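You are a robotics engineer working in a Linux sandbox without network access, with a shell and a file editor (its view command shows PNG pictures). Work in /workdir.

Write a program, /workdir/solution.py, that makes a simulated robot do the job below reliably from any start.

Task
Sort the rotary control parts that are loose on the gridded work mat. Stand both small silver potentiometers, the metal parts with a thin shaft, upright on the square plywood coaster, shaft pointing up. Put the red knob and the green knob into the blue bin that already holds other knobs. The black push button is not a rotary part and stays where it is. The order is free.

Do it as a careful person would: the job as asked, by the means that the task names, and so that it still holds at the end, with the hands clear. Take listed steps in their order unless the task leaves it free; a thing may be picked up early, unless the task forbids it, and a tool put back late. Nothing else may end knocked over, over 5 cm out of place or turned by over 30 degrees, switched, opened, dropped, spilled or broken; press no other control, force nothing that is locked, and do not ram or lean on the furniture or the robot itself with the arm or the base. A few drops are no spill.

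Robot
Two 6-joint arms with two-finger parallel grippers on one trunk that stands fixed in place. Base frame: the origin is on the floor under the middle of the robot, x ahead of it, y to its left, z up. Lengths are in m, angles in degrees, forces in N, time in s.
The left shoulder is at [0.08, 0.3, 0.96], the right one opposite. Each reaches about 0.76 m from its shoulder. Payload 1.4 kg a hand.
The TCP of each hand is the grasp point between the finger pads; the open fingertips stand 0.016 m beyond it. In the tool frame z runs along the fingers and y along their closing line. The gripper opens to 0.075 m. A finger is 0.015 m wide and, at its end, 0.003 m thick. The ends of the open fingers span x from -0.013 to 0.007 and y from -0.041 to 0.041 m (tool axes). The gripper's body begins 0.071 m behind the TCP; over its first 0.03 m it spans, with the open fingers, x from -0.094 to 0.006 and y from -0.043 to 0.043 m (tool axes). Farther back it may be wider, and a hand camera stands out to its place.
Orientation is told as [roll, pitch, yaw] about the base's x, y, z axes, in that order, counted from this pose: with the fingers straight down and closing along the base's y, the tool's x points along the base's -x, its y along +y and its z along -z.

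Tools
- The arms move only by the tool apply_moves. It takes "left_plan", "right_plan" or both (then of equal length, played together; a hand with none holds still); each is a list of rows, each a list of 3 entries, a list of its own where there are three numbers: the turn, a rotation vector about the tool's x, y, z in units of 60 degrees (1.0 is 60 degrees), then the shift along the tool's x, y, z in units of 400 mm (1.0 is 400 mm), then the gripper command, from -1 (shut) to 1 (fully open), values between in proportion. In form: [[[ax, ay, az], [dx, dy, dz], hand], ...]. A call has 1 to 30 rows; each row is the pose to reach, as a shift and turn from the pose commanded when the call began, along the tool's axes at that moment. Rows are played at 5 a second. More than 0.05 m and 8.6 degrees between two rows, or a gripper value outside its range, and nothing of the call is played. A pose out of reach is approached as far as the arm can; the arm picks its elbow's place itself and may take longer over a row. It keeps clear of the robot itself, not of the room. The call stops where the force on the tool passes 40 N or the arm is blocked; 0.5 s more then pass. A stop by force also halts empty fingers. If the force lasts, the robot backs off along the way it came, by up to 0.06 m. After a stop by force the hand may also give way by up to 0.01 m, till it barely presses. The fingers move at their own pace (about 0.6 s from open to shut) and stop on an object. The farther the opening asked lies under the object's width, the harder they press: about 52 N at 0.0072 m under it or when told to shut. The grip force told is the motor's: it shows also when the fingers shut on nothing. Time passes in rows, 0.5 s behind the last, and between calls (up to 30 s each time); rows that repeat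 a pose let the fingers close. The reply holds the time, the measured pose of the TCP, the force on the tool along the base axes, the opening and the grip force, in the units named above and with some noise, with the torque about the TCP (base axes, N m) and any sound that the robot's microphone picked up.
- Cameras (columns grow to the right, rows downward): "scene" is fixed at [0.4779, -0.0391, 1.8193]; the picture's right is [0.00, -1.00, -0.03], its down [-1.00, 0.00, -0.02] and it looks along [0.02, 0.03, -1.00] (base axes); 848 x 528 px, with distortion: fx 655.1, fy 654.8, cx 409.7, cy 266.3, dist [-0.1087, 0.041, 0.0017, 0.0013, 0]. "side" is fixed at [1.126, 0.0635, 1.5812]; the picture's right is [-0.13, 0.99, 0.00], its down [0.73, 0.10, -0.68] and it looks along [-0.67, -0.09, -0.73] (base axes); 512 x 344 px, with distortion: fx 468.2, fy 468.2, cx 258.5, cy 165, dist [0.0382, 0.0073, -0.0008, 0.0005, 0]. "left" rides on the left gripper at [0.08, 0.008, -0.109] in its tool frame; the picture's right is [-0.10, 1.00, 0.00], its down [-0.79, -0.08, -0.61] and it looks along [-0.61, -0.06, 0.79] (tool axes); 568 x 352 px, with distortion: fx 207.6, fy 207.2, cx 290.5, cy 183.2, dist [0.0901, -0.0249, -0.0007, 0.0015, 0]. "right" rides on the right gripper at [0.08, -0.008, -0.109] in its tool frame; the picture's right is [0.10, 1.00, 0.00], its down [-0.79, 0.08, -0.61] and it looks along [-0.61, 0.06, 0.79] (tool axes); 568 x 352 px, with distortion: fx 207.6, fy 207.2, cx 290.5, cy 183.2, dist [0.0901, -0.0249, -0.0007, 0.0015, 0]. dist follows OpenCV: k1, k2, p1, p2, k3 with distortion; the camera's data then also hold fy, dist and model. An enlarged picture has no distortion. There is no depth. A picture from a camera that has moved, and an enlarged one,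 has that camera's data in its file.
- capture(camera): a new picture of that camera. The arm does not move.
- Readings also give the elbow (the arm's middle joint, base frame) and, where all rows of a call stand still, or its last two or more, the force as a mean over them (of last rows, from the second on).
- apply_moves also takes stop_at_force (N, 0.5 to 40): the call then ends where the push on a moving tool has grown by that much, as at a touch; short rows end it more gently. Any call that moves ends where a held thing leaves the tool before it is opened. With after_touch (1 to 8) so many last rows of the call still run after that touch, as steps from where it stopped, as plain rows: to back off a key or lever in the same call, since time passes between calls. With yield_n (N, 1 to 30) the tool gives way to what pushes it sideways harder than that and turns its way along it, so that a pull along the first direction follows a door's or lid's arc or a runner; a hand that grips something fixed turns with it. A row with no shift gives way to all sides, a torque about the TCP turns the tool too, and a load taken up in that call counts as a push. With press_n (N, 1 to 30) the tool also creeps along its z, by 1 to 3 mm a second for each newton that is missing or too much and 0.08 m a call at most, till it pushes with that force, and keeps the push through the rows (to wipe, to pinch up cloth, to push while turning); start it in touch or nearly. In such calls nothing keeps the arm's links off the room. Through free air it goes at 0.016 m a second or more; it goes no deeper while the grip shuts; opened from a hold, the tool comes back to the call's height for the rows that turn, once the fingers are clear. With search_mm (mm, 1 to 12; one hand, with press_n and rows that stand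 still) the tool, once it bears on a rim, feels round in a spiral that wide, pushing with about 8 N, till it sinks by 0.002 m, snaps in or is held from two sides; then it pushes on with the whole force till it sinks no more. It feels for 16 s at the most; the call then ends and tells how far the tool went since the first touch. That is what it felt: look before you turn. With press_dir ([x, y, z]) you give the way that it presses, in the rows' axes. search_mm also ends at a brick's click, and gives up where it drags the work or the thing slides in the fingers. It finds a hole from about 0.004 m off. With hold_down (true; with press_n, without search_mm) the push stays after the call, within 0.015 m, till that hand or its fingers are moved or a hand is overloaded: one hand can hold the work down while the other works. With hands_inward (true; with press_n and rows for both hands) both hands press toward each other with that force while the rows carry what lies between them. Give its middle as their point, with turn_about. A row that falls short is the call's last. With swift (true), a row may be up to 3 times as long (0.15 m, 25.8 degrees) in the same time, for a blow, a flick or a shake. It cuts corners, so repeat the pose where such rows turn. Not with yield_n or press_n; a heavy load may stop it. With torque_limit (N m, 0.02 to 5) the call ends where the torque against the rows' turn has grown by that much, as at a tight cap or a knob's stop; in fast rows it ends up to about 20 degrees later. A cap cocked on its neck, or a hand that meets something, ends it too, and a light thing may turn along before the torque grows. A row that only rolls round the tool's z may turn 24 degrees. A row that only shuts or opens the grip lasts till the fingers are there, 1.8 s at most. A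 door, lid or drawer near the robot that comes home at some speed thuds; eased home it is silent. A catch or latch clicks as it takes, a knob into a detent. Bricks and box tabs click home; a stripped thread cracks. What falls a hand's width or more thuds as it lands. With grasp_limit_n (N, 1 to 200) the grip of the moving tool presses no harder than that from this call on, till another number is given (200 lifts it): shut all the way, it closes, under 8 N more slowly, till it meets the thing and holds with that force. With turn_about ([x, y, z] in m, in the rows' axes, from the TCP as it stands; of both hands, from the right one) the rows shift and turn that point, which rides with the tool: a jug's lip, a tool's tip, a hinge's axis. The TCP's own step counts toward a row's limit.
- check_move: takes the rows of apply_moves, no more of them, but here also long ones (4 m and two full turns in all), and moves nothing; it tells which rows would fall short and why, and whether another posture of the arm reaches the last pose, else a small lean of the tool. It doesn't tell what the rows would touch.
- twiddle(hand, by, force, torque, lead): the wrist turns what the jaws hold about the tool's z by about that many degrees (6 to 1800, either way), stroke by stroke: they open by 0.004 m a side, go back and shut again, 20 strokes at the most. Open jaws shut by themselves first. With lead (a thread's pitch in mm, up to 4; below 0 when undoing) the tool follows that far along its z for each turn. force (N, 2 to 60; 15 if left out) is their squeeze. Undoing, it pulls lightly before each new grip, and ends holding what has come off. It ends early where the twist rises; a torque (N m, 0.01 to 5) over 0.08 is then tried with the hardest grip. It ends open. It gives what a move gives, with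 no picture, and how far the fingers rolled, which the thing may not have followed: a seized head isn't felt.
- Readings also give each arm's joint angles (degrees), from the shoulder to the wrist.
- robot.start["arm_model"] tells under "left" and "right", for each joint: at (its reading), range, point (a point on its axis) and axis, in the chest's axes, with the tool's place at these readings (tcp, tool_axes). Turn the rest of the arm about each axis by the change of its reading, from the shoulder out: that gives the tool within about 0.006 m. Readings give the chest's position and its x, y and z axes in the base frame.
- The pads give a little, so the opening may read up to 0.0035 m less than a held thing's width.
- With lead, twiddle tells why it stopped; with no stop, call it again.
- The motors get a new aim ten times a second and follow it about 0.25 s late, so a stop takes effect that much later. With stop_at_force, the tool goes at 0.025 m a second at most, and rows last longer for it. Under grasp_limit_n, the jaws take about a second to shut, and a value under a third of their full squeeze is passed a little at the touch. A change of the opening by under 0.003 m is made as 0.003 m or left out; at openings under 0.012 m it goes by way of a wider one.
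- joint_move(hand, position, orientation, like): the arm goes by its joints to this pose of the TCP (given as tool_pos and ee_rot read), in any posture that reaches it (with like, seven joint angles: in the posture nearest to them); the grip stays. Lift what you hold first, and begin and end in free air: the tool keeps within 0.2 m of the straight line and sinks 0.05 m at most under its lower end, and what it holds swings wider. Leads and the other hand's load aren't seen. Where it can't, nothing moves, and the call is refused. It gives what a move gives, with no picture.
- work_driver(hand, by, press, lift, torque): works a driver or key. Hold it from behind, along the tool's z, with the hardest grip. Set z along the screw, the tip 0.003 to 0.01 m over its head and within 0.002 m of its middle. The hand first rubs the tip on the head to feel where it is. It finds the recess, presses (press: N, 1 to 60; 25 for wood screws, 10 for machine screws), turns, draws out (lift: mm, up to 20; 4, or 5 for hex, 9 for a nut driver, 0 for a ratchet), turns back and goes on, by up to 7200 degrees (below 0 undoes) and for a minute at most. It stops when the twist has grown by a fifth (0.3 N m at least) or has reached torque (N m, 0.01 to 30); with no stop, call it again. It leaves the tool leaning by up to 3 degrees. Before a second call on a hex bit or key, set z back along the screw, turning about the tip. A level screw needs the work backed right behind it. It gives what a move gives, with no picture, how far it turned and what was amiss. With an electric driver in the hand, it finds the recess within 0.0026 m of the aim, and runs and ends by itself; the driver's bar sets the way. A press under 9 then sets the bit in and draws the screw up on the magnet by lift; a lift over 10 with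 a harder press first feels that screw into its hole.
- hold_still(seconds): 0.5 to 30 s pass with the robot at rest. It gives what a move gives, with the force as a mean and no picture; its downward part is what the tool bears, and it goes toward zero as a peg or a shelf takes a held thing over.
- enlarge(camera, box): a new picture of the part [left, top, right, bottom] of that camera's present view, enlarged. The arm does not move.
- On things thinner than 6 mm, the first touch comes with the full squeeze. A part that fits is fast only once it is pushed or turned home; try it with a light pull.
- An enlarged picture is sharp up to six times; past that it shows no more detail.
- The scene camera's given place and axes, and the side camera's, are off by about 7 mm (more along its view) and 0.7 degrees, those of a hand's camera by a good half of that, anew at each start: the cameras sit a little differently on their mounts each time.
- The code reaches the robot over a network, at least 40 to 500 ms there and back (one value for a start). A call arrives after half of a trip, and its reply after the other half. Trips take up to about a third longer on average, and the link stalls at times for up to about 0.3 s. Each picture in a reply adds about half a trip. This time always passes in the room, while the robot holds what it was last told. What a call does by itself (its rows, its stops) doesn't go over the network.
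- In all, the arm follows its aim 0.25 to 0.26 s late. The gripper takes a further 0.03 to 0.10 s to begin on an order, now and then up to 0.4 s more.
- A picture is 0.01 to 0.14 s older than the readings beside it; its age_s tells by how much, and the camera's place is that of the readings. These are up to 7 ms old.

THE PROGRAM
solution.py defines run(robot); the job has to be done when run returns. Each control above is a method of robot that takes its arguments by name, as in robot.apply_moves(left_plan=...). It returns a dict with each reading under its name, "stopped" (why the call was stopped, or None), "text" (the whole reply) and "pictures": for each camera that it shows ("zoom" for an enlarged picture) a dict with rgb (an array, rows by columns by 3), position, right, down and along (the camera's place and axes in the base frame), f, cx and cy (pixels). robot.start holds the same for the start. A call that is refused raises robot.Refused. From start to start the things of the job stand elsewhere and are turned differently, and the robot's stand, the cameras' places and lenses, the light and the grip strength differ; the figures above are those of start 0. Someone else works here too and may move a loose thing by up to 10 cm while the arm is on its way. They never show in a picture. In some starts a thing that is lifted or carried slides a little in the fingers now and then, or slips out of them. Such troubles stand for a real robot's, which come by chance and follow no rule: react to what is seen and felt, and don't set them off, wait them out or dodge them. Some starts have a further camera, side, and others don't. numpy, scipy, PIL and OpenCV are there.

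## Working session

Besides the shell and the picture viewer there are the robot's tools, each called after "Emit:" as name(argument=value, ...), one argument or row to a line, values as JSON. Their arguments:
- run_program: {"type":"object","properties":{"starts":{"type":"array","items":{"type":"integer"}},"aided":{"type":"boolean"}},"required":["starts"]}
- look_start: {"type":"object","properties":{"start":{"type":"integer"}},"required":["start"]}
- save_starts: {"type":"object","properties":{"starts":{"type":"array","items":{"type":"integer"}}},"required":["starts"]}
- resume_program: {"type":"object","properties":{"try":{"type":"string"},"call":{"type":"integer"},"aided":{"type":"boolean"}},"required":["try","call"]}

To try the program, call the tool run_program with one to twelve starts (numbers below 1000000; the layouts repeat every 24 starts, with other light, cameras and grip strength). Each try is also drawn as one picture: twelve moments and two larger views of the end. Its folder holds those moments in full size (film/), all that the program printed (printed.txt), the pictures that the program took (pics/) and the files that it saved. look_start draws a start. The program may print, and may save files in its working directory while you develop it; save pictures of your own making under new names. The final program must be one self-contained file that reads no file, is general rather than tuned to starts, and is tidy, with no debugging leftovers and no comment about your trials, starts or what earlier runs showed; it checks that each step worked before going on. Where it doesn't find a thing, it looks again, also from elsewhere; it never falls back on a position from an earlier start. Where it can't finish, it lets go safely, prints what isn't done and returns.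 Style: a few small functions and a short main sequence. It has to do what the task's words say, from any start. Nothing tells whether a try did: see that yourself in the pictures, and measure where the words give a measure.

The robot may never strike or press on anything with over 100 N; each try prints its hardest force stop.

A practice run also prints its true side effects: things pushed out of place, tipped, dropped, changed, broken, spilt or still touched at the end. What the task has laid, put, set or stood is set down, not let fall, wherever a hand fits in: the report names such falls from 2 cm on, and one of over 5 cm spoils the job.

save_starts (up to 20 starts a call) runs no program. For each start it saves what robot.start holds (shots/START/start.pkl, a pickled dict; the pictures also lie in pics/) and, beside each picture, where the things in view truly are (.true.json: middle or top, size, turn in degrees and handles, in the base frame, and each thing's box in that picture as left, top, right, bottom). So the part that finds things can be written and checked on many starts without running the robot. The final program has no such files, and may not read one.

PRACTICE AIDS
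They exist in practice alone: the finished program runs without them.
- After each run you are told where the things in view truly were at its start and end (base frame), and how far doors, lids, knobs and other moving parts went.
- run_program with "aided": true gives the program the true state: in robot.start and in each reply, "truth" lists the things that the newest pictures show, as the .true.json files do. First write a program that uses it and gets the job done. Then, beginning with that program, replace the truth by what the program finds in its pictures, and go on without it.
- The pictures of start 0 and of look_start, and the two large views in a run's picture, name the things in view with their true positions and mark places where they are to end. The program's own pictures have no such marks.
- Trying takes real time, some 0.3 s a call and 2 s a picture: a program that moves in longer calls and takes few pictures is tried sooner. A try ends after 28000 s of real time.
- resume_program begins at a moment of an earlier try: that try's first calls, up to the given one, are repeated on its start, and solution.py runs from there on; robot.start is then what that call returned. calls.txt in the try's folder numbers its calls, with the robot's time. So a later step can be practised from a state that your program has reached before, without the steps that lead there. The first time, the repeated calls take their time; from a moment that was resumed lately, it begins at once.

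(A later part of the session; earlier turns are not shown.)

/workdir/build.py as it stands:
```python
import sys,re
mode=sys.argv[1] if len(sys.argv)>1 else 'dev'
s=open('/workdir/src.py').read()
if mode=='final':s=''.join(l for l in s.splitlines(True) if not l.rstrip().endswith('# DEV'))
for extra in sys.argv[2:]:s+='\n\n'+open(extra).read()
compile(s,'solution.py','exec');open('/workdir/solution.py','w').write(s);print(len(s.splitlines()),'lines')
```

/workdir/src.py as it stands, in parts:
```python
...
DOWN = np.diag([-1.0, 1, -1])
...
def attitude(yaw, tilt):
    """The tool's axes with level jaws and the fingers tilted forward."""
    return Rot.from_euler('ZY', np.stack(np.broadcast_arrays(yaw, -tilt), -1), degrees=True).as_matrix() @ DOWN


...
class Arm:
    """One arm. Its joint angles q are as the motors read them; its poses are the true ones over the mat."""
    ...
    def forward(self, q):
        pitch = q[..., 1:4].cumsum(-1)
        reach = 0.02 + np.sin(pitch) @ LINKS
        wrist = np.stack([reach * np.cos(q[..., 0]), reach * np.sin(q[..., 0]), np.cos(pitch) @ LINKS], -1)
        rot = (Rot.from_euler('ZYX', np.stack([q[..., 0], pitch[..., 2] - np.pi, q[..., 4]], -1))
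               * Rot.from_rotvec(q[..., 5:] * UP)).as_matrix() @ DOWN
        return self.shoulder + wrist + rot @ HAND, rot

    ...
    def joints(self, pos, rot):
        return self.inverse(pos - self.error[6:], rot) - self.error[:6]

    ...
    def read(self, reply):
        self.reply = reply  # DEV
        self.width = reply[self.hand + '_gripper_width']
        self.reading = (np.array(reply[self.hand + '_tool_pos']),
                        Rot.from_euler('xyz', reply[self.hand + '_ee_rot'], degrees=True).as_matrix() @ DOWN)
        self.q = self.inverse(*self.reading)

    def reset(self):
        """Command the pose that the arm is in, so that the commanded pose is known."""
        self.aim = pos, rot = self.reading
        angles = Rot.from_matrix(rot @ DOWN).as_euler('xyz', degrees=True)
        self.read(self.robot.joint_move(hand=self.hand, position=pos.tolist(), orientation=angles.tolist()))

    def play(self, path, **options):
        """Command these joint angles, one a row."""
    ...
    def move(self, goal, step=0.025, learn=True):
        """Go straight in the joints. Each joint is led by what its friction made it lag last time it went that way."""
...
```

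```bash
cd /workdir; for s in 0 50; do grep -v "^    grid" runs/009_start$s/printed.txt | cut -c1-175 | head -48; done; grep -h TOUCH runs/009_start*/printed.txt
```

```text
left [ 0.28 26.62 79.58 73.7   0.3  -0.28] [-0.2, 26.7, 0.0, 93.3, 59.9, 90.3, -0.3]
    move 21 err mm [1.7 0.8 1. ] dq [ 0.13 -0.65  0.38 -0.82 -0.14 -0.1 ] way [1 0 1 0 0 0] lag [ 0.12 -0.45  0.27  0.07 -0.16 -0.2 ] bend 103 F [2.9, 0.1, 1.0]
right [-0.19 26.71 79.61 73.58  0.1   0.19] [-0.2, 26.8, 0.0, 93.3, 59.8, 89.9, -0.2]
    move 21 err mm [1.1 0.1 1.4] dq [ 0.24 -0.6   0.24 -0.47 -0.22 -0.05] way [0 0 1 0 1 1] lag [-0.49 -0.5   0.41 -0.28  0.52  0.35] bend 102 F [2.8, -0.2, 1.4]
mat edges [ 0.4817 -0.5644  0.9374  0.6018]
mat edges [ 0.4775 -0.556   0.922   0.5885]
    move 29 err mm [-0.5  0.4 -0.3] dq [ 0.08  0.22 -0.33  0.49 -0.13 -0.03] way [0 1 0 0 1 1] lag [-0.33  0.58 -0.32 -0.55  0.43  0.33] bend 76 F [-3.2, 1.8, 0.3]
    fingers [-0.3  5.1  3.2] [0.8  0.46] 0.9528
    cell [0. 0. 0.] [0.87 0.74 0.73]
    locate: camera [-8.1 -7.2 -2.7] tcp [-7.  -6.  -0.8] left [0. 0. 0.] dq [ 0.  -0.7  0.4 -0.7 -0.7  2. ] [-8.  -2.4 -4.6]
    move 28 err mm [-0.1  1.6 -1. ] dq [ 0.23  0.38 -0.36  0.32 -0.08 -0.15] way [1 1 0 0 0 0] lag [ 0.02  0.42 -0.29 -0.6  -0.22 -0.15] bend 76 F [-4.0, -1.9, -1.7]
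    fingers [-2.3 -0.3  5.4] [0.69 0.59] 0.3555
    cell [0. 0. 0.] [0.77 0.68 0.68]
    locate: camera [ -8.3 -10.   -2.8] tcp [-7.6 -7.5 -1.2] left [0. 0. 0.] dq [ 0.7 -0.7  0.6 -0.4 -1.6  2.7] [-6.8 -5.9 -4.1]
tilt 10 [0.4959 0.4761]
    move 32 err mm [-0.  -0.4  0.9] dq [-0.14 -0.1  -0.04  0.11  0.24 -0.06] way [1 1 0 1 0 0] lag [ 0.26  0.68 -0.28  0.19 -0.4  -0.14] bend 46 F [4.0, 1.0, 1.5]
    move 4 err mm [ 0.9 -0.8  1.2] dq [-0.11 -0.26  0.2  -0.24 -0.09 -0.08] way [0 1 0 0 0 1] lag [-0.22  0.93 -0.48 -0.31 -0.3   0.42] bend 43 F [-6.4, -2.1, -1.4]
    locate: camera [-0.2 -1.8  0.3] tcp [-0.5 -3.1 -0.4] left [0. 0. 0.] dq [ 0.4 -0.6  0.5 -0.4 -1.5  1.8] [-6.4 -5.9 -3.8]
    move 6 err mm [ 0.9  0.1 -1.3] dq [ 0.01  0.66 -0.92  0.52 -0.04  0.27] way [0 1 0 0 1 1] lag [-0.23  0.27  0.44 -0.83  0.46  0.15] bend 42 F [-5.7, -0.8, 1.0]
    locate: camera [-0.4 -0.6  0.2] tcp [-0.5 -0.5  0.2] left [0. 0. 0.] dq [ 0.4 -0.6  0.5 -0.5 -1.5  1.9] [-6.9 -6.4 -3.3]
    move 4 err mm [1.3 0.8 1.7] dq [-0.03  0.07 -0.53  0.21  0.15 -0.13] way [0 1 0 0 1 0] lag [-0.2   0.2   0.57 -1.04  0.32 -0.  ] bend 42 F [-4.3, -0.8, 1.0]
    move 2 err mm [ 3.1  2.3 -1.1] dq [ 0.17 -0.03  0.31 -1.21 -0.13  0.16] way [1 0 1 0 0 1] lag [ 0.09 -0.42 -0.04  0.17 -0.18 -0.01] bend 42 F [-1.9, -0.9, 0.7]
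    move 3 err mm [-0.8 -0.5 -1.7] dq [-0.02 -0.03  0.43 -0.24 -0.04 -0.15] way [0 1 0 1 1 0] lag [-0.18  0.23 -0.39  0.43  0.35  0.14] bend 43 F [-6.9, -1.7, -0.8]
    move 2 err mm [-1.4  0.7 -0.2] dq [ 0.07  0.01  0.03  0.21  0.15 -0.23] way [1 1 0 1 1 1] lag [ 0.02  0.22 -0.42  0.22  0.2   0.22] bend 42 F [-1.4, -1.2, -0.1]
    move 2 err mm [ 0.9 -0.   1.8] dq [-0.03  0.   -0.4   0.26 -0.05 -0.13] way [0 0 0 0 0 1] lag [-0.14 -0.42 -0.02 -0.33 -0.13  0.35] bend 42 F [-3.2, -1.7, -1.2]
    move 3 err mm [2.1 1.2 3.2] dq [ 0.06 -0.22 -0.31 -0.1  -0.01  0.17] way [1 1 1 0 1 1] lag [-0.04  0.45  0.27 -0.23  0.21  0.18] bend 42 F [0.7, 0.7, 1.2]
  want 0.004 corner 0.0071
    move 3 err mm [2.6 0.7 3.6] dq [-0.02 -0.3  -0.26 -0.17 -0.02  0.15] way [0 1 1 0 1 0] lag [-0.13  0.52  0.23 -0.16  0.22 -0.01] bend 43 F [1.1, 0.9, 0.8]
  want 0 corner 0.0035
    move 3 err mm [1.8 1.  2.9] dq [ 0.05 -0.47  0.2  -0.47 -0.02  0.18] way [1 1 1 0 1 0] lag [-0.03  0.69 -0.24  0.14  0.21 -0.04] bend 44 F [1.1, -0.3, 1.1]
  want -0.004 corner -0.0012
    move 3 err mm [2.  0.5 6.7] dq [-0.01 -0.66 -0.31  0.24 -0.02  0.15] way [0 1 1 0 1 0] lag [-0.13  0.88  0.27 -0.56  0.22 -0.  ] bend 44 F [0.6, 1.4, 3.6]
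  want -0.008 corner -0.0014
    locate: camera [ 0.1 -0.1  0.7] tcp [-0.  -0.1  0.5] left [0. 0. 0.] dq [ 0.4 -0.6  0.5 -0.4 -1.5  1.9] [-6.8 -6.2 -2.6]
  TOUCH 10 corner -0.0008
    move 6 err mm [ 0.4 -1.5 -3.9] dq [-0.12  0.37  0.24 -0.29 -0.06  0.55] way [1 0 1 1 0 0] lag [ 0.14 -0.8  -0.27  0.51 -0.07 -0.41] bend 46 F [3.3, 1.1, -0.5]
tilt 30 [0.5717 0.5278]
    move 5 err mm [ 1.4 -0.8  3.9] dq [-0.26 -0.29 -0.24  0.09  0.33 -0.2 ] way [1 0 1 0 0 0] lag [ 0.4  -0.51  0.21 -0.42 -0.4  -0.2 ] bend 48 F [3.7, 1.9, 0.6]
    move 4 err mm [-1.7 -0.6  1.4] dq [ 0.02 -0.44  0.43  0.14  0.11  0.42] way [0 1 0 0 1 1] lag [-0.16  0.66 -0.45 -0.56  0.09 -0.06] bend 46 F [-6.2, -2.5, 0.1]
    locate: camera [-0.8 -2.1 -1.6] tcp [-1.  -0.7 -0.8] left [0. 0. 0.] dq [ 0.3 -0.7  0.5 -0.7 -0.9  2.3] [-8.7 -7.7 -4.6]
    move 9 err mm [ 1.5 -0.8  1.7] dq [-0.12 -0.02 -0.28  0.06 -0.04  0.11] way [0 1 0 0 0 0] lag [-0.04  0.68 -0.17 -0.62 -0.36 -0.32] bend 43 F [-6.5, -3.5, -0.2]
    locate: camera [ 0.  -0.5 -0.5] tcp [ 0.  -0.3 -0.4] left [0. 0. 0.] dq [ 0.3 -0.5  0.5 -0.8 -0.9  2.4] [-9.3 -7.8 -4.4]
    move 5 err mm [-0.1  0.8  0. ] dq [ 0.07 -0.03  0.07 -0.14  0.02  0.01] way [0 1 0 0 1 0] lag [-0.12  0.71 -0.24 -0.48  0.07 -0.33] bend 42 F [-7.1, -2.2, 1.3]
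    move 2 err mm [1.8 1.3 1.1] dq [ 0.09  0.3  -0.71  0.12 -0.2  -0.17] way [0 1 1 0 0 0] lag [-0.21  0.41  0.92 -0.6  -0.16 -0.16] bend 42 F [0.7, 0.8, 1.7]
  want 0.004 corner 0.0051
    move 3 err mm [ 0.5  1.6 -1. ] dq [ 0.12  0.06  0.2  -0.57 -0.06 -0.29] way [0 0 1 0 1 1] lag [-0.24 -0.58  0.    0.09  0.14  0.23] bend 44 F [-3.2, -0.9, 0.9]
  want 0 corner -0.0009
    move 2 err mm [1.9 0.6 2.8] dq [-0.06 -0.23 -0.   -0.37  0.06 -0.21] way [0 1 1 0 1 1] lag [-0.06  0.94  0.21 -0.1   0.01  0.15] bend 44 F [0.6, 1.3, 2.2]
left [-0.22 26.65 79.49 73.76  0.4  -0.28] [0.3, 26.7, 0.0, 93.2, 60.0, 90.4, -0.2]
    move 21 err mm [0.3 0.  0.7] dq [-0.03 -0.9   0.68 -0.78 -0.06 -0.25] way [1 0 1 0 0 0] lag [ 0.28 -0.2  -0.03  0.03 -0.24 -0.05] bend 103 F [4.6, 2.4, 1.8]
right [ 0.23 26.69 79.68 73.34  0.5   0.27] [0.2, 26.8, 0.0, 93.3, 59.7, 89.5, -0.2]
    move 21 err mm [ 0.5 -0.3  2.2] dq [-0.08 -0.79  0.23 -0.33  0.15  0.26] way [0 0 1 0 1 1] lag [-0.17 -0.31  0.42 -0.42  0.15  0.04] bend 102 F [2.7, -0.7, 0.8]
mat edges [ 0.4992 -0.4209  0.9458  0.6116]
mat edges [ 0.502  -0.416   0.9458  0.6116]
    move 29 err mm [ 0.6 -2.1 -1. ] dq [-0.3   0.39 -0.33  0.08  0.15  0.19] way [0 1 0 0 1 1] lag [ 0.05  0.41 -0.32 -0.15  0.15  0.11] bend 76 F [-3.1, 1.6, -1.3]
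    fingers [ 1.6  0.1 -3.2] [0.63 0.56] 1.338
    cell [0. 0. 0.] [0.67 0.59 0.59]
    locate: camera [  1.3 -11.   -1.3] tcp [ 2.5 -8.5  0.6] left [-0.  0.  0.] dq [-1.4  0.3 -0.3 -0.2  3.4 -0.5] [ 0.5 -7.8 -0.1]
    move 29 err mm [-0.8  1.3 -0.8] dq [ 0.25 -0.05  0.24 -0.14 -0.2  -0.24] way [1 1 0 0 0 0] lag [-0.    0.85 -0.89 -0.27 -0.1  -0.06] bend 77 F [-4.2, -2.8, -0.7]
    fingers [1.2 0.6 0.4] [0.66 0.57] 0.4906
    cell [ 0.     -0.0249  0.    ] [0.64 0.59 0.58]
    locate: camera [ 4.7  6.  -0.3] tcp [  1.9 -14.7  -4.5] left [-0.  0. -0.] dq [-1.3  0.7  0.2  0.8  2.7  1.6] [  5.9 -10.8   2.3]
tilt 10 [0.5198 0.3977]
    move 27 err mm [-0.4 -0.4  0. ] dq [-0.07 -0.27  0.45 -0.29  0.17  0.34] way [1 1 0 1 0 0] lag [ 0.35  0.69 -0.77  0.59 -0.41 -0.39] bend 52 F [-1.9, -1.2, 0.8]
    move 4 err mm [0.1 1.  1.2] dq [ 0.12 -0.09 -0.13  0.09  0.02  0.06] way [0 1 0 0 0 1] lag [-0.07  0.78 -0.65 -0.24 -0.43  0.05] bend 49 F [-5.2, -1.9, -0.3]
    locate: camera [-1.5 -0.9  0.5] tcp [-0.9 -1.4  1. ] left [0. 0. 0.] dq [-1.4 -0.2  0.  -0.3  2.9 -0.4] [-0.4 -8.  -1.4]
    move 8 err mm [0.2 1.2 0.8] dq [ 0.17 -0.19  0.17 -0.22 -0.21 -0.39] way [0 1 0 0 1 0] lag [-0.24  0.97 -0.82 -0.01  0.35  0.  ] bend 48 F [-5.8, -1.7, -0.7]
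    locate: camera [ 0.5 -0.7  0.4] tcp [ 0.3 -0.8  0.3] left [ 0.  0. -0.] dq [-1.5 -0.2  0.  -0.3  2.9 -0.2] [ 0.  -7.4 -0.9]
    move 5 err mm [3.5 1.5 1.5] dq [ 0.05  0.47 -1.2   0.27  0.05 -0.22] way [0 1 0 0 1 1] lag [-0.29  0.5   0.38 -0.33  0.3   0.27] bend 46 F [-9.0, -1.5, 1.0]
    move 3 err mm [ 2.4 -0.9 -0.4] dq [-0.1   0.43 -0.71  0.11 -0.22 -0.07] way [0 0 1 0 0 1] lag [-0.19 -0.85  0.68 -0.44 -0.21  0.34] bend 46 F [4.9, 0.9, 0.4]
    move 3 err mm [-0.7  1.7 -1.6] dq [ 0.23  0.02  0.34 -0.34  0.01  0.1 ] way [1 0 1 0 1 1] lag [ 0.12 -0.87  0.34 -0.11  0.29  0.24] bend 47 F [6.1, 1.7, 0.3]
    move 2 err mm [-2.6 -1.9 -0.4] dq [-0.08 -0.33  0.69  0.06 -0.18  0.1 ] way [0 0 0 1 0 0] lag [-0.11 -0.54 -0.66  0.54 -0.03 -0.1 ] bend 48 F [4.0, 1.8, -0.5]
    move 3 err mm [3.  1.7 2.5] dq [ 0.09  0.27 -1.08  0.32  0.09  0.03] way [1 1 0 0 1 0] lag [ 0.03  0.23  0.42 -0.43  0.2  -0.14] bend 46 F [-5.5, -2.0, -0.1]
    move 3 err mm [1.6 0.3 0.1] dq [-0.01  0.02 -0.05 -0.33 -0.04 -0.16] way [0 0 1 0 0 0] lag [-0.1  -0.56  0.4  -0.1   0.01  0.02] bend 48 F [4.9, 2.2, -0.2]
  want 0.004 corner 0.004
    move 2 err mm [1.  1.6 0.3] dq [ 0.13 -0.09  0.09 -0.39  0.11  0.09] way [1 1 1 0 1 1] lag [-0.11  0.32  0.25 -0.05  0.09  0.15] bend 48 F [-2.2, -0.8, 1.3]
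  want 0 corner 0.0003
    move 3 err mm [ 1.3 -0.1  4.2] dq [-0.08 -0.33 -0.36  0.31  0.11  0.1 ] way [0 1 1 0 0 0] lag [-0.03  0.56  0.71 -0.74 -0.14 -0.24] bend 48 F [-1.2, -0.4, 1.0]
  want -0.004 corner 0.0002
    move 3 err mm [1.2 1.  7.8] dq [ 0.05 -0.49 -0.9   1.02  0.09 -0.02] way [1 1 1 0 0 0] lag [-0.03  0.72  1.25 -1.45 -0.11 -0.11] bend 48 F [-1.7, 0.6, 3.2]
  want -0.008 corner -0.0002
    locate: camera [ 0.1 -0.6  0.5] tcp [-0.  -0.7  0.4] left [ 0.  0. -0.] dq [-1.6 -0.2  0.1 -0.2  2.9 -0.2] [ 0.1 -7.1 -0.5]
  TOUCH 10 corner 0.0001
    move 6 err mm [-0.8 -1.3 -3.9] dq [-0.23  0.14  0.65 -0.46  0.28  0.14] way [1 0 1 1 0 0] lag [ 0.25 -0.68 -0.3   0.99 -0.31 -0.28] bend 52 F [5.9, 2.1, 1.1]
tilt 30 [0.5717 0.5278]
    move 9 err mm [0.7 1.3 3.8] dq [ 0.12 -0.1  -0.58  0.35 -0.15 -0.27] way [1 1 1 0 0 0] lag [ 0.14  0.33  0.54 -0.79 -0.16 -0.01] bend 51 F [-1.8, -1.4, 0.6]
    move 4 err mm [-1.3  1.   2. ] dq [ 0.19 -0.69  0.89 -0.58 -0.14 -0.08] way [0 1 0 0 1 1] lag [-0.3   1.02 -0.86 -0.2   0.34  0.32] bend 50 F [-10.6, -5.1, -0.8]
    locate: camera [-2.9 -0.6 -2.4] tcp [-3.2  0.1 -2.5] left [0. 0. 0.] dq [-1.2 -0.2  0.3 -0.4  2.9 -0.3] [ -0.8 -11.   -2. ]
    move 9 err mm [ 0.  -0.7 -0.5] dq [-0.04 -0.02  0.15 -0.09 -0.02  0.27] way [0 1 0 0 1 1] lag [-0.26  1.04 -1.   -0.12  0.36  0.05] bend 47 F [-5.6, -3.0, 0.1]
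    locate: camera [-0.2 -0.2 -0.2] tcp [-0.2 -0.1 -0.2] left [0. 0. 0.] dq [-1.2 -0.1  0.2 -0.4  3.  -0.3] [ -1.5 -10.9  -1.7]
    move 5 err mm [ 1.4  1.  -0.3] dq [-0.04  0.19 -0.19 -0.3   0.22 -0.09] way [0 1 0 0 1 0] lag [-0.22  0.85 -0.81  0.18  0.14  0.08] bend 46 F [-7.5, -3.5, 0.1]
    move 2 err mm [-6.2 -0.9 -6.3] dq [ 0.16  0.04  0.95  0.32  0.04 -0.1 ] way [1 0 1 1 0 1] lag [-0.02 -0.72 -0.4   0.67 -0.2   0.15] bend 47 F [5.2, 2.7, -0.4]
    move 3 err mm [4.4 1.7 7.4] dq [-0.05 -0.08 -1.22  0.31  0.02 -0.07] way [0 0 0 0 0 1] lag [-0.17 -0.64  0.41 -0.37 -0.21  0.22] bend 45 F [6.0, 3.9, 0.2]
    move 3 err mm [2.6 2.3 0.4] dq [ 0.14  0.32 -0.48 -0.43 -0.17 -0.07] way [1 1 1 0 0 1] lag [-0.17  0.53  0.44  0.07 -0.04  0.29] bend 46 F [1.1, -0.2, 0.9]
    move 3 err mm [-4.3 -2.4 -5.3] dq [-0.06 -0.02  0.95  0.07  0.1   0.01] way [0 0 1 1 1 1] lag [-0.11 -0.62 -0.51  0.6   0.04  0.28] bend 47 F [10.5, 5.3, -0.5]
    move 3 err mm [-0.6  0.1 -1.8] dq [ 0.05  0.07  0.26 -0.22 -0.07 -0.08] way [1 1 0 0 0 0] lag [-0.21  0.47 -0.23  0.16  0.03  0.16] bend 47 F [-6.1, -3.4, -0.1]
  TOUCH 10 corner -0.0008
  TOUCH 30 corner -0.0009
  TOUCH 10 corner 0.0001
  TOUCH 30 corner -0.0004
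```

```bash
cd /workdir; cat > e2.py <<'E'
def run(robot):
    a = Arm(robot, 'left'); a.reset()
    q0 = a.joints(np.array([.64, .42, .92]), attitude(12, 42)); a.move(q0)
    log = []; cmd = q0.copy()
    def go(tag, goal, rows=1, hold=0):
        nonlocal cmd
        path = cmd + np.r_[np.linspace(0, 1, rows + 1)[1:], np.ones(hold)][:, None] * (goal - cmd); a.play(path); cmd = goal.copy()
        r = np.array(a.reply['left_joint angles'])
        log.append((tag, np.degrees(cmd - q0), np.degrees(a.q - q0), np.array([-r[0], r[1], r[3] - 13.76, r[4] + 13.76, r[5] - 90, r[6]]) - np.degrees(q0), a.reply['t']))
    go('zero', q0)
    for j in (1, 2, 3, 0):
        e = np.radians(np.eye(6)[j]); s = .2 if j else .1
        for k in list(range(1, 11)) + list(range(9, -11, -1)) + list(range(-9, 1)): go(f'stair{j}', q0 + e * k * s)
    for j in (1, 2, 3):
        e = np.radians(np.eye(6)[j])
        for rows in (1, 4, 15):
            for k in (2, -2, 1, -1): go(f'ramp{j}_{rows}', q0 + e * k * 1.5, rows, 1)
        go('back', q0 + e * 3, 3); 
        for k in range(3): go(f'hold{j}', cmd, 10)
        go('back', q0, 3)
    pickle.dump(log, open('log.pkl', 'wb')); print(np.degrees(q0))
E
python build.py dev e2.py
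```

```text
488 lines
```

Emit:
run_program(
  starts=[0,50],
  aided=true,
)

```text
start 0: the program crashed; ended at 148 s after 165 calls; force stops 0; side effects: none; picture: runs/010_start0/film.png
truly, at the start (base frame, m): potentiometer middle [0.555, 0.0, 0.824], turned -115.0 degrees; plywood coaster middle [0.62, 0.239, 0.815], turned -132.0 degrees; potentiometer middle [0.602, 0.151, 0.824], turned 122.0 degrees; molded knob middle [0.553, -0.275, 0.819], turned -22.0 degrees; bin for knobs top [0.705, -0.221, 0.816], turned -90.0 degrees; molded knob middle [0.533, -0.174, 0.819], turned -163.0 degrees; molded knob middle [0.634, -0.255, 0.822], turned -94.0 degrees; molded knob middle [0.634, -0.217, 0.822], turned -87.0 degrees; molded knob middle [0.634, -0.18, 0.822], turned -94.0 degrees; molded knob middle [0.67, -0.253, 0.822], turned -91.0 degrees; molded knob middle [0.67, -0.217, 0.822], turned -88.0 degrees; molded knob middle [0.67, -0.18, 0.822], turned -90.0 degrees; arcade button middle [0.555, -0.041, 0.823], turned -90.0 degrees; bin for knobs middle [0.705, -0.221, 0.858], turned -90.0 degrees; middle cabinet first drawer middle [0.697, 0.4, 0.595], slid to 0.0 (shut 0.0, open 0.383)
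truly, at the end (base frame, m): potentiometer middle [0.555, 0.0, 0.824], turned -115.0 degrees; plywood coaster middle [0.62, 0.239, 0.815], turned -132.0 degrees; potentiometer middle [0.602, 0.151, 0.824], turned 122.0 degrees; molded knob middle [0.553, -0.275, 0.819], turned -22.0 degrees; bin for knobs top [0.705, -0.221, 0.816], turned -90.0 degrees; molded knob middle [0.533, -0.174, 0.819], turned -163.0 degrees; molded knob middle [0.634, -0.255, 0.822], turned -94.0 degrees; molded knob middle [0.634, -0.217, 0.822], turned -87.0 degrees; molded knob middle [0.634, -0.18, 0.822], turned -94.0 degrees; molded knob middle [0.67, -0.253, 0.822], turned -91.0 degrees; molded knob middle [0.67, -0.217, 0.822], turned -88.0 degrees; molded knob middle [0.67, -0.18, 0.822], turned -90.0 degrees; arcade button middle [0.555, -0.041, 0.823], turned -90.0 degrees; middle cabinet first drawer middle [0.697, 0.4, 0.595], slid to 0.0 (shut 0.0, open 0.383); bin for knobs middle [0.705, -0.221, 0.858], turned -90.0 degrees; middle cabinet second drawer middle [0.697, 0.4, 0.484], slid to 0.0 (shut 0.0, open 0.383)
truly, parts that move: middle cabinet first drawer slides from 0 (shut) to 383 (open) mm: 0 at the start, 0 to 0 on the way, 0 at the end; middle cabinet second drawer slides from 0 (shut) to 383 (open) mm: 0 at the start, 0 to 0 on the way, 0 at the end
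    move 20 err mm [ 2.4 -0.3  0.7] dq [-0.04  0.36 -0.64 -0.02 -0.07  0.25] way [1 1 0 0 0 1] lag [ 0.29  0.44 -0.01 -0.73 -0.23  0.05] bend 46 F [-6.8, -1.8, -0.9]
Traceback (most recent call last):
  File "solution.py", line 484, in run
    for k in (2, -2, 1, -1): go(f'ramp{j}_{rows}', q0 + e * k * 1.5, rows, 1)
                             ~~^^^^^^^^^^^^^^^^^^^^^^^^^^^^^^^^^^^^^^^^^^^^^^
  File "solution.py", line 474, in go
    path = cmd + np.r_[np.linspace(0, 1, rows + 1)[1:], np.ones(hold)][:, None] * (goal - cmd); a.play(path); cmd = goal.copy()
                                                                                                ~~~~~~^^^^^^
  File "solution.py", line 314, in play
    reply = self.robot.apply_moves(**{self.hand + '_plan': rows}, **options)
Refused: row 1 steps farther than a row can; nothing moved

start 50: the program crashed; ended at 150 s after 165 calls; force stops 0; side effects: none; picture: runs/010_start50/film.png
truly, at the start (base frame, m): potentiometer middle [0.675, 0.165, 0.824], turned -97.0 degrees; plywood coaster middle [0.782, 0.207, 0.815], turned -27.0 degrees; potentiometer middle [0.557, 0.251, 0.824], turned 45.0 degrees; molded knob middle [0.569, -0.032, 0.819], turned -20.0 degrees; bin for knobs top [0.726, -0.08, 0.816], turned -90.0 degrees; molded knob middle [0.712, 0.085, 0.819], turned -106.0 degrees; arcade button middle [0.576, 0.1, 0.823], turned -90.0 degrees; molded knob middle [0.655, -0.114, 0.822], turned -94.0 degrees; molded knob middle [0.655, -0.076, 0.822], turned -87.0 degrees; molded knob middle [0.691, -0.112, 0.822], turned -91.0 degrees; molded knob middle [0.655, -0.039, 0.822], turned -94.0 degrees; molded knob middle [0.691, -0.076, 0.822], turned -88.0 degrees; molded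 knob middle [0.691, -0.039, 0.822], turned -90.0 degrees; bin for knobs middle [0.726, -0.08, 0.858], turned -90.0 degrees; gridded work mat middle [0.806, 0.165, 0.811], turned -90.0 degrees
truly, at the end (base frame, m): potentiometer middle [0.675, 0.165, 0.824], turned -97.0 degrees; plywood coaster middle [0.782, 0.207, 0.815], turned -27.0 degrees; potentiometer middle [0.557, 0.251, 0.824], turned 45.0 degrees; molded knob middle [0.569, -0.032, 0.819], turned -20.0 degrees; bin for knobs top [0.726, -0.08, 0.816], turned -90.0 degrees; molded knob middle [0.712, 0.085, 0.819], turned -106.0 degrees; gridded work mat middle [0.806, 0.165, 0.811], turned -90.0 degrees; molded knob middle [0.655, -0.114, 0.822], turned -94.0 degrees; arcade button middle [0.576, 0.1, 0.823], turned -90.0 degrees; molded knob middle [0.655, -0.076, 0.822], turned -87.0 degrees; middle cabinet first drawer middle [0.797, 0.5, 0.595], slid to 0.0 (shut 0.0, open 0.383); molded knob middle [0.691, -0.112, 0.822], turned -91.0 degrees; molded knob middle [0.655, -0.039, 0.822], turned -94.0 degrees; molded knob middle [0.691, -0.076, 0.822], turned -88.0 degrees; molded knob middle [0.691, -0.039, 0.822], turned -90.0 degrees; bin for knobs middle [0.726, -0.08, 0.858], turned -90.0 degrees
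truly, parts that move: middle cabinet first drawer slides from 0 (shut) to 383 (open) mm: 0 at the start, 0 to 0 on the way, 0 at the end
    move 20 err mm [ 0.8  0.3 -1.1] dq [ 0.13  0.06  0.25 -0.51 -0.38  0.13] way [1 1 0 0 0 1] lag [ 0.12  0.74 -0.9  -0.24  0.08  0.17] bend 47 F [-7.2, -1.1, -1.0]
Traceback (most recent call last):
  File "solution.py", line 484, in run
    for k in (2, -2, 1, -1): go(f'ramp{j}_{rows}', q0 + e * k * 1.5, rows, 1)
                             ~~^^^^^^^^^^^^^^^^^^^^^^^^^^^^^^^^^^^^^^^^^^^^^^
  File "solution.py", line 474, in go
    path = cmd + np.r_[np.linspace(0, 1, rows + 1)[1:], np.ones(hold)][:, None] * (goal - cmd); a.play(path); cmd = goal.copy()
                                                                                                ~~~~~~^^^^^^
  File "solution.py", line 314, in play
    reply = self.robot.apply_moves(**{self.hand + '_plan': rows}, **options)
Refused: row 1 steps farther than a row can; nothing moved
```

```bash
cd /workdir; sed -i 's/q0 + e \* k \* 1.5, rows, 1)/q0 + e * k * 1.0, rows, 1)/' e2.py; python build.py dev e2.py
```

```text
488 lines
```

Emit:
run_program(
  starts=[50],
  aided=true,
)

```text
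start 50: the program ran to its end; ended at 261 s after 214 calls; force stops 0; side effects: none; picture: runs/011_start50/film.png
truly, at the start (base frame, m): potentiometer middle [0.675, 0.165, 0.824], turned -97.0 degrees; plywood coaster middle [0.782, 0.207, 0.815], turned -27.0 degrees; potentiometer middle [0.557, 0.251, 0.824], turned 45.0 degrees; molded knob middle [0.569, -0.032, 0.819], turned -20.0 degrees; bin for knobs top [0.726, -0.08, 0.816], turned -90.0 degrees; molded knob middle [0.712, 0.085, 0.819], turned -106.0 degrees; arcade button middle [0.576, 0.1, 0.823], turned -90.0 degrees; molded knob middle [0.655, -0.114, 0.822], turned -94.0 degrees; molded knob middle [0.655, -0.076, 0.822], turned -87.0 degrees; molded knob middle [0.691, -0.112, 0.822], turned -91.0 degrees; molded knob middle [0.655, -0.039, 0.822], turned -94.0 degrees; molded knob middle [0.691, -0.076, 0.822], turned -88.0 degrees; molded knob middle [0.691, -0.039, 0.822], turned -90.0 degrees; bin for knobs middle [0.726, -0.08, 0.858], turned -90.0 degrees; gridded work mat middle [0.806, 0.165, 0.811], turned -90.0 degrees
truly, at the end (base frame, m): potentiometer middle [0.675, 0.165, 0.824], turned -97.0 degrees; plywood coaster middle [0.782, 0.207, 0.815], turned -27.0 degrees; potentiometer middle [0.557, 0.251, 0.824], turned 45.0 degrees; molded knob middle [0.569, -0.032, 0.819], turned -20.0 degrees; bin for knobs top [0.726, -0.08, 0.816], turned -90.0 degrees; molded knob middle [0.712, 0.085, 0.819], turned -106.0 degrees; gridded work mat middle [0.806, 0.165, 0.811], turned -90.0 degrees; molded knob middle [0.655, -0.114, 0.822], turned -94.0 degrees; arcade button middle [0.576, 0.1, 0.823], turned -90.0 degrees; molded knob middle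 [0.655, -0.076, 0.822], turned -87.0 degrees; molded knob middle [0.691, -0.112, 0.822], turned -91.0 degrees; molded knob middle [0.655, -0.039, 0.822], turned -94.0 degrees; middle cabinet first drawer middle [0.797, 0.5, 0.595], slid to 0.0 (shut 0.0, open 0.383); molded knob middle [0.691, -0.076, 0.822], turned -88.0 degrees; molded knob middle [0.691, -0.039, 0.822], turned -90.0 degrees; bin for knobs middle [0.726, -0.08, 0.858], turned -90.0 degrees
truly, parts that move: middle cabinet first drawer slides from 0 (shut) to 383 (open) mm: 0 at the start, 0 to 0 on the way, 0 at the end
    move 20 err mm [ 1.2 -0.3 -1.4] dq [ 0.02 -0.06  0.63 -0.97 -0.21  0.2 ] way [1 1 0 0 0 1] lag [ 0.23  0.86 -1.28  0.22 -0.09  0.1 ] bend 47 F [-8.3, -1.3, -1.2]
[11.64385818 46.62519867 46.42935228 44.94599945  0.23830455  0.26466648]
```

```bash
cd /workdir; python - <<'E'
import pickle,numpy as np
np.set_printoptions(suppress=True,linewidth=220,precision=2)
L=pickle.load(open('runs/011_start50/log.pkl','rb'))
for j in(1,2,3,0):
    S=[l for l in L if l[0]==f'stair{j}']
    print('J',j,'cmd ',' '.join(f'{l[1][j]:.1f}' for l in S));print('    read',' '.join(f'{l[3][j]:.1f}' for l in S))
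    print('    others range',np.ptp([l[3] for l in S],axis=0),'pose-q minus read',np.mean([l[2]-l[3] for l in S],0),np.std([l[2]-l[3] for l in S],0))
for l in L:
    if not l[0].startswith('stair'):print(l[0],l[1][1:4],'lag',(l[1]-l[3])[1:4],end=' |\n' if l[0][0]!='r' else ' | ')
E
```

```text
J 1 cmd  0.2 0.4 0.6 0.8 1.0 1.2 1.4 1.6 1.8 2.0 1.8 1.6 1.4 1.2 1.0 0.8 0.6 0.4 0.2 0.0 -0.2 -0.4 -0.6 -0.8 -1.0 -1.2 -1.4 -1.6 -1.8 -2.0 -1.8 -1.6 -1.4 -1.2 -1.0 -0.8 -0.6 -0.4 -0.2 0.0
    read -0.0 -0.0 -0.0 0.4 0.5 0.6 0.9 1.1 1.1 1.5 1.6 1.6 1.6 1.6 1.5 1.5 1.5 1.5 1.5 0.9 1.0 0.9 0.8 0.7 0.1 -0.2 -0.2 -0.2 -0.6 -0.6 -0.6 -0.8 -0.8 -0.7 -0.8 -0.7 -0.7 -0.7 -0.4 -0.3
    others range [0.2 2.4 1.5 1.3 0.2 0.1] pose-q minus read [ 0.   -0.11  0.23 -0.11 -0.01 -0.01] [0.03 0.06 0.1  0.08 0.04 0.03]
J 2 cmd  0.2 0.4 0.6 0.8 1.0 1.2 1.4 1.6 1.8 2.0 1.8 1.6 1.4 1.2 1.0 0.8 0.6 0.4 0.2 0.0 -0.2 -0.4 -0.6 -0.8 -1.0 -1.2 -1.4 -1.6 -1.8 -2.0 -1.8 -1.6 -1.4 -1.2 -1.0 -0.8 -0.6 -0.4 -0.2 0.0
    read -0.1 -0.1 0.5 0.6 0.9 0.9 1.2 1.7 1.7 1.7 1.6 1.3 1.2 0.5 0.5 0.5 0.4 0.1 -0.2 -0.4 -0.3 -0.3 -0.9 -1.0 -1.9 -1.8 -1.8 -1.5 -1.5 -2.3 -2.2 -1.5 -1.4 -1.1 -0.9 -1.2 -1.2 -0.7 -0.1 0.2
    others range [0.2 0.5 4.  1.1 0.  0. ] pose-q minus read [-0.   -0.12  0.26 -0.14  0.01 -0.  ] [0.04 0.05 0.1  0.07 0.06 0.03]
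J 3 cmd  0.2 0.4 0.6 0.8 1.0 1.2 1.4 1.6 1.8 2.0 1.8 1.6 1.4 1.2 1.0 0.8 0.6 0.4 0.2 0.0 -0.2 -0.4 -0.6 -0.8 -1.0 -1.2 -1.4 -1.6 -1.8 -2.0 -1.8 -1.6 -1.4 -1.2 -1.0 -0.8 -0.6 -0.4 -0.2 0.0
    read 0.0 0.1 0.0 0.5 0.8 0.8 1.5 1.2 1.2 2.3 1.7 1.7 1.1 1.2 1.3 1.3 0.6 0.6 0.6 0.0 0.0 0.0 -0.5 -0.6 -0.6 -1.0 -1.0 -1.0 -2.0 -2.0 -2.0 -2.2 -1.8 -1.7 -1.6 -0.7 -0.7 -0.2 -0.2 0.2
    others range [0.2 0.1 0.9 4.5 0.3 0.1] pose-q minus read [-0.   -0.11  0.23 -0.13  0.02 -0.01] [0.03 0.06 0.08 0.08 0.05 0.03]
J 0 cmd  0.1 0.2 0.3 0.4 0.5 0.6 0.7 0.8 0.9 1.0 0.9 0.8 0.7 0.6 0.5 0.4 0.3 0.2 0.1 0.0 -0.1 -0.2 -0.3 -0.4 -0.5 -0.6 -0.7 -0.8 -0.9 -1.0 -0.9 -0.8 -0.7 -0.6 -0.5 -0.4 -0.3 -0.2 -0.1 0.0
    read 0.1 0.2 0.2 0.2 0.3 0.4 0.6 0.8 0.8 0.8 0.8 0.8 0.8 0.6 0.6 0.5 0.5 0.5 0.4 0.2 0.1 -0.1 -0.1 -0.3 -0.4 -0.4 -0.5 -0.6 -0.6 -0.8 -0.8 -0.8 -0.7 -0.6 -0.5 -0.5 -0.4 -0.4 -0.3 -0.2
    others range [1.6 0.1 0.4 0.4 0.3 0.2] pose-q minus read [ 0.01 -0.14  0.26 -0.12 -0.    0.  ] [0.03 0.05 0.08 0.06 0.05 0.04]
zero [0. 0. 0.] lag [ 0.03 -0.41  0.79] |
ramp1_1 [2. 0. 0.] lag [ 0.63  0.09 -0.11] | ramp1_1 [-2.  0.  0.] lag [-1.37  0.29 -0.71] | ramp1_1 [1. 0. 0.] lag [ 0.73  0.39 -0.11] | ramp1_1 [-1.  0.  0.] lag [-1.17  0.69 -0.61] | ramp1_4 [2. 0. 0.] lag [ 0.73  0.39 -0.21] | ramp1_4 [-2.  0.  0.] lag [-1.47  0.59 -0.41] | ramp1_4 [1. 0. 0.] lag [ 0.63  0.39 -0.01] | ramp1_4 [-1.  0.  0.] lag [-1.27  0.89 -0.51] | ramp1_15 [2. 0. 0.] lag [ 0.73  0.09 -0.01] | ramp1_15 [-2.  0.  0.] lag [-1.07  0.59 -0.31] | ramp1_15 [1. 0. 0.] lag [ 0.83 -0.21  0.39] | ramp1_15 [-1.  0.  0.] lag [-1.37  0.99 -0.71] | back [3. 0. 0.] lag [ 0.03  1.49 -0.91] |
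hold1 [3. 0. 0.] lag [ 0.03  1.49 -0.91] |
hold1 [3. 0. 0.] lag [ 0.03  1.49 -0.91] |
hold1 [3. 0. 0.] lag [-0.07  1.49 -0.91] |
back [0. 0. 0.] lag [-1.17  0.59 -0.51] |
ramp2_1 [0. 2. 0.] lag [-0.67  0.09  0.09] | ramp2_1 [ 0. -2.  0.] lag [-0.77  0.49 -0.51] | ramp2_1 [0. 1. 0.] lag [-0.67  0.29  0.09] | ramp2_1 [ 0. -1.  0.] lag [-0.67  0.19 -0.51] | ramp2_4 [0. 2. 0.] lag [-0.47  0.99 -0.61] | ramp2_4 [ 0. -2.  0.] lag [-0.47  0.89 -0.51] | ramp2_4 [0. 1. 0.] lag [-0.37  0.29  0.19] | ramp2_4 [ 0. -1.  0.] lag [-0.37 -0.31 -0.11] | ramp2_15 [0. 2. 0.] lag [-0.37  0.29 -0.11] | ramp2_15 [ 0. -2.  0.] lag [-0.37  0.69 -0.41] | ramp2_15 [0. 1. 0.] lag [-0.37  0.29 -0.11] | ramp2_15 [ 0. -1.  0.] lag [-0.47  0.69 -0.41] | back [0. 3. 0.] lag [-0.37  0.19  0.09] |
hold2 [0. 3. 0.] lag [-0.37  0.19  0.09] |
hold2 [0. 3. 0.] lag [-0.37  0.19  0.09] |
hold2 [0. 3. 0.] lag [-0.37  0.09  0.09] |
back [0. 0. 0.] lag [-0.37  0.19 -0.51] |
ramp3_1 [0. 0. 2.] lag [-0.37  0.29  0.19] | ramp3_1 [ 0.  0. -2.] lag [-0.37  0.19 -0.41] | ramp3_1 [0. 0. 1.] lag [-0.37  0.49  0.19] | ramp3_1 [ 0.  0. -1.] lag [-0.47  1.19 -0.91] | ramp3_4 [0. 0. 2.] lag [-0.47 -0.11  0.29] | ramp3_4 [ 0.  0. -2.] lag [-0.37  0.69 -0.41] | ramp3_4 [0. 0. 1.] lag [-0.37  0.39  0.39] | ramp3_4 [ 0.  0. -1.] lag [-0.37  1.09 -0.81] | ramp3_15 [0. 0. 2.] lag [-0.37 -0.01  0.39] | ramp3_15 [ 0.  0. -2.] lag [-0.37  0.69 -0.71] | ramp3_15 [0. 0. 1.] lag [-0.37 -0.01  0.49] | ramp3_15 [ 0.  0. -1.] lag [-0.37  0.69 -0.91] | back [0. 0. 3.] lag [-0.37  0.69  0.19] |
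hold3 [0. 0. 3.] lag [-0.37  0.69  0.19] |
hold3 [0. 0. 3.] lag [-0.37  0.69  0.19] |
hold3 [0. 0. 3.] lag [-0.37  0.69  0.19] |
back [0. 0. 0.] lag [-0.37  1.09 -1.61] |
```

```bash
cd /workdir; cat > e3.py <<'E'
def run(robot):
    a = Arm(robot, 'left'); a.reset()
    q0 = a.joints(np.array([.64, .42, .92]), attitude(12, 42)); a.move(q0)
    log = []
    def go(tag, cmd):
        pos, rot = a.forward(cmd)
        a.read(robot.joint_move(hand='left', position=pos.tolist(), orientation=Rot.from_matrix(rot @ DOWN).as_euler('xyz', degrees=True).tolist()))
        r = np.array(a.reply['left_joint angles'])
        log.append((tag, np.degrees(cmd - q0), np.degrees(a.q - q0), np.array([-r[0], r[1], r[3] - 13.76, r[4] + 13.76, r[5] - 90, r[6]]) - np.degrees(q0), a.reply['t']))
    try:
        go('zero', q0)
        for j in (1, 2, 3, 0):
            e = np.radians(np.eye(6)[j]); s = .2 if j else .1
            for k in list(range(1, 11)) + list(range(9, -11, -1)) + list(range(-9, 1)): go(f'stair{j}', q0 + e * k * s)
        for j in (1, 2, 3):
            e = np.radians(np.eye(6)[j])
            for k in (2, -2, 1, -1, 4, -4, 0): go(f'ramp{j}', q0 + e * k)
    finally:
        pickle.dump(log, open('log.pkl', 'wb')); print(a.reply['text'])
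E
python build.py dev e3.py; head -c 900 runs/011_start50/calls.txt
```

```text
486 lines
1 0.8 s joint_move
2 5.7 s apply_moves
3 6.5 s apply_moves
4 7.4 s apply_moves
5 8.3 s apply_moves
6 9.2 s apply_moves
7 10.1 s apply_moves
8 10.9 s apply_moves
9 11.8 s apply_moves
10 12.7 s apply_moves
11 13.6 s apply_moves
12 14.4 s apply_moves
13 15.6 s apply_moves
14 16.5 s apply_moves
15 17.4 s apply_moves
16 18.2 s apply_moves
17 19.1 s apply_moves
18 20.0 s apply_moves
19 20.8 s apply_moves
20 21.8 s apply_moves
21 22.7 s apply_moves
22 23.5 s apply_moves
23 24.4 s apply_moves
24 25.2 s apply_moves
25 26.1 s apply_moves
26 27.0 s apply_moves
27 27.9 s apply_moves
28 28.7 s apply_moves
29 29.6 s apply_moves
30 30.5 s apply_moves
31 31.4 s apply_moves
32 32.2 s apply_moves
33 33.1 s apply_moves
34 34.0 s apply_moves
35 34.9 s apply_moves
36 35.9 s apply_moves
37 36.8 s apply_moves
38 37.7 s apply_moves
39 38.6 s apply_moves
40 39.5 s apply_moves
41 40.3 s apply_moves
42 41.4 s appl
```

Emit:
run_program(
  starts=[50],
  aided=true,
)

```text
start 50: the program ran to its end; ended at 166 s after 184 calls; force stops 0; side effects: none; picture: runs/012_start50/film.png
truly, at the start (base frame, m): potentiometer middle [0.675, 0.165, 0.824], turned -97.0 degrees; plywood coaster middle [0.782, 0.207, 0.815], turned -27.0 degrees; potentiometer middle [0.557, 0.251, 0.824], turned 45.0 degrees; molded knob middle [0.569, -0.032, 0.819], turned -20.0 degrees; bin for knobs top [0.726, -0.08, 0.816], turned -90.0 degrees; molded knob middle [0.712, 0.085, 0.819], turned -106.0 degrees; arcade button middle [0.576, 0.1, 0.823], turned -90.0 degrees; molded knob middle [0.655, -0.114, 0.822], turned -94.0 degrees; molded knob middle [0.655, -0.076, 0.822], turned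 -87.0 degrees; molded knob middle [0.691, -0.112, 0.822], turned -91.0 degrees; molded knob middle [0.655, -0.039, 0.822], turned -94.0 degrees; molded knob middle [0.691, -0.076, 0.822], turned -88.0 degrees; molded knob middle [0.691, -0.039, 0.822], turned -90.0 degrees; bin for knobs middle [0.726, -0.08, 0.858], turned -90.0 degrees; gridded work mat middle [0.806, 0.165, 0.811], turned -90.0 degrees
truly, at the end (base frame, m): potentiometer middle [0.675, 0.165, 0.824], turned -97.0 degrees; plywood coaster middle [0.782, 0.207, 0.815], turned -27.0 degrees; potentiometer middle [0.557, 0.251, 0.824], turned 45.0 degrees; molded knob middle [0.569, -0.032, 0.819], turned -20.0 degrees; bin for knobs top [0.726, -0.08, 0.816], turned -90.0 degrees; molded knob middle [0.712, 0.085, 0.819], turned -106.0 degrees; gridded work mat middle [0.806, 0.165, 0.811], turned -90.0 degrees; molded knob middle [0.655, -0.114, 0.822], turned -94.0 degrees; arcade button middle [0.576, 0.1, 0.823], turned -90.0 degrees; molded knob middle [0.655, -0.076, 0.822], turned -87.0 degrees; molded knob middle [0.691, -0.112, 0.822], turned -91.0 degrees; molded knob middle [0.655, -0.039, 0.822], turned -94.0 degrees; middle cabinet first drawer middle [0.797, 0.5, 0.595], slid to 0.0 (shut 0.0, open 0.383); molded knob middle [0.691, -0.076, 0.822], turned -88.0 degrees; molded knob middle [0.691, -0.039, 0.822], turned -90.0 degrees; bin for knobs middle [0.726, -0.08, 0.858], turned -90.0 degrees
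truly, parts that move: middle cabinet first drawer slides from 0 (shut) to 383 (open) mm: 0 at the start, 0 to 0 on the way, 0 at the end
    move 20 err mm [ 1.2 -0.3 -1.4] dq [ 0.02 -0.06  0.63 -0.97 -0.21  0.2 ] way [1 1 0 0 0 1] lag [ 0.23  0.86 -1.28  0.22 -0.09  0.1 ] bend 47 F [-8.3, -1.3, -1.2]
t: 165.8
left_tool_pos: [0.6414, 0.4195, 0.9223]
left_ee_rot: [0.0, -42.4, 11.8]
left_contact_force: [5.2, 0.2, 0.9]
left_torque: [0.0, 0.02, 0.01]
left_gripper_width: 0.0749
left_grip_force: 0.1
left_joint angles: [-11.6, 46.6, 0.0, 59.9, 31.0, 90.1, 0.2]
left_elbow: [0.268, 0.3421, 1.141]
right_tool_pos: [0.3981, -0.2974, 0.8842]
right_ee_rot: [0.5, -0.3, 0.5]
right_contact_force: [0.1, 0.6, 0.2]
right_torque: [0.03, -0.02, 0.02]
right_gripper_width: 0.0749
right_grip_force: 0.1
right_joint angles: [0.2, 26.8, 0.0, 93.3, 59.7, 89.5, -0.2]
right_elbow: [0.1991, -0.299, 1.1961]
chest position: [0.0001, -0.0, 0.9601]
chest axes: [[1.0, 0.0, 0.0], [0.0, 1.0, 0.0], [0.0, 0.0, 1.0]]
```

```bash
cd /workdir; python - <<'E'
import pickle,numpy as np
np.set_printoptions(suppress=True,linewidth=220,precision=2)
L=pickle.load(open('runs/012_start50/log.pkl','rb'))
for j in(1,2,3,0):
    S=[l for l in L if l[0]==f'stair{j}']
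    print('J',j,'read',' '.join(f'{l[3][j]:.1f}' for l in S))
    print('    others range',np.ptp([l[3] for l in S],axis=0),'dt',np.diff([l[4] for l in S]).mean())
t=0
for l in L:
    if not l[0].startswith('stair'):print(l[1][1:4],'lag',(l[1]-l[3])[1:4],round(l[4]-t,1),end=' | ')
    t=l[4]
E
```

```text
J 1 read -0.0 -0.0 0.3 0.3 0.6 0.6 0.6 1.0 1.0 1.7 1.7 1.6 1.6 1.6 1.6 1.6 1.6 1.5 1.5 1.0 1.0 0.7 0.6 0.4 0.3 -0.1 -0.1 -0.4 -0.5 -0.9 -1.0 -1.0 -1.0 -0.9 -0.9 -0.9 -0.9 -0.7 -0.7 -0.7
    others range [0.2 2.7 0.9 1.1 0.1 0.1] dt 0.876923076923077
J 2 read 0.3 0.6 0.3 0.5 0.6 0.8 0.9 1.3 1.5 1.7 1.7 1.6 1.3 1.3 0.7 0.6 0.2 0.2 -0.2 -0.2 -0.3 -1.0 -1.0 -1.0 -1.0 -1.6 -1.9 -1.9 -1.7 -1.9 -1.8 -2.4 -2.2 -1.0 -1.1 -1.0 -1.0 -0.9 0.0 0.0
    others range [0.2 0.7 4.1 1.3 0.  0.1] dt 0.8743589743589743
J 3 read 0.0 1.0 0.7 1.4 1.4 1.3 0.9 1.6 1.6 1.6 1.6 1.8 1.8 1.3 1.5 0.7 0.7 0.8 0.0 0.0 0.1 0.3 -0.7 -0.4 -1.2 -1.2 -1.1 -1.8 -1.8 -1.8 -1.8 -1.8 -0.5 -0.6 -1.0 -0.9 -1.1 -0.7 -0.3 -0.3
    others range [0.2 0.2 1.2 3.6 0.  0. ] dt 0.8743589743589743
J 0 read 0.1 0.1 0.2 0.3 0.2 0.3 0.5 0.7 0.8 0.9 0.8 0.8 0.7 0.7 0.6 0.6 0.5 0.4 0.3 0.2 0.1 -0.0 -0.1 -0.2 -0.3 -0.4 -0.5 -0.6 -0.7 -0.8 -0.8 -0.8 -0.7 -0.6 -0.7 -0.5 -0.4 -0.4 -0.3 -0.3
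    others range [1.7 0.  0.7 0.6 0.2 0.3] dt 0.8769230769230766
[0. 0. 0.] lag [ 0.03 -0.41  0.39] 6.6 | [2. 0. 0.] lag [0.83 0.09 0.09] 0.9 | [-2.  0.  0.] lag [-1.47 -0.11 -0.21] 0.9 | [1. 0. 0.] lag [ 0.93  0.39 -0.21] 0.9 | [-1.  0.  0.] lag [-0.97  0.39 -0.51] 0.9 | [4. 0. 0.] lag [ 0.93  0.19 -0.11] 0.9 | [-4.  0.  0.] lag [-0.97  0.59 -0.41] 1.0 | [0. 0. 0.] lag [ 0.83  0.19 -0.01] 0.9 | [0. 2. 0.] lag [ 0.33  0.69 -0.31] 0.9 | [ 0. -2.  0.] lag [ 0.23 -0.31 -0.01] 0.9 | [0. 1. 0.] lag [ 0.13  0.59 -0.01] 0.9 | [ 0. -1.  0.] lag [ 0.03 -0.31 -0.31] 0.9 | [0. 4. 0.] lag [ 0.13  0.69 -0.11] 1.0 | [ 0. -4.  0.] lag [-0.07  0.19 -0.41] 0.9 | [0. 0. 0.] lag [ 0.03  0.49 -0.01] 1.0 | [0. 0. 2.] lag [ 0.03  0.29 -0.21] 0.8 | [ 0.  0. -2.] lag [ 0.03 -0.01 -0.01] 0.9 | [0. 0. 1.] lag [ 0.03 -0.21  0.39] 0.9 | [ 0.  0. -1.] lag [-0.07 -0.11 -0.31] 0.9 | [0. 0. 4.] lag [ 0.03 -0.11  0.79] 0.9 | [ 0.  0. -4.] lag [ 0.03  0.09 -0.41] 0.9 | [0. 0. 0.] lag [0.03 0.29 0.19] 0.9 | 
```

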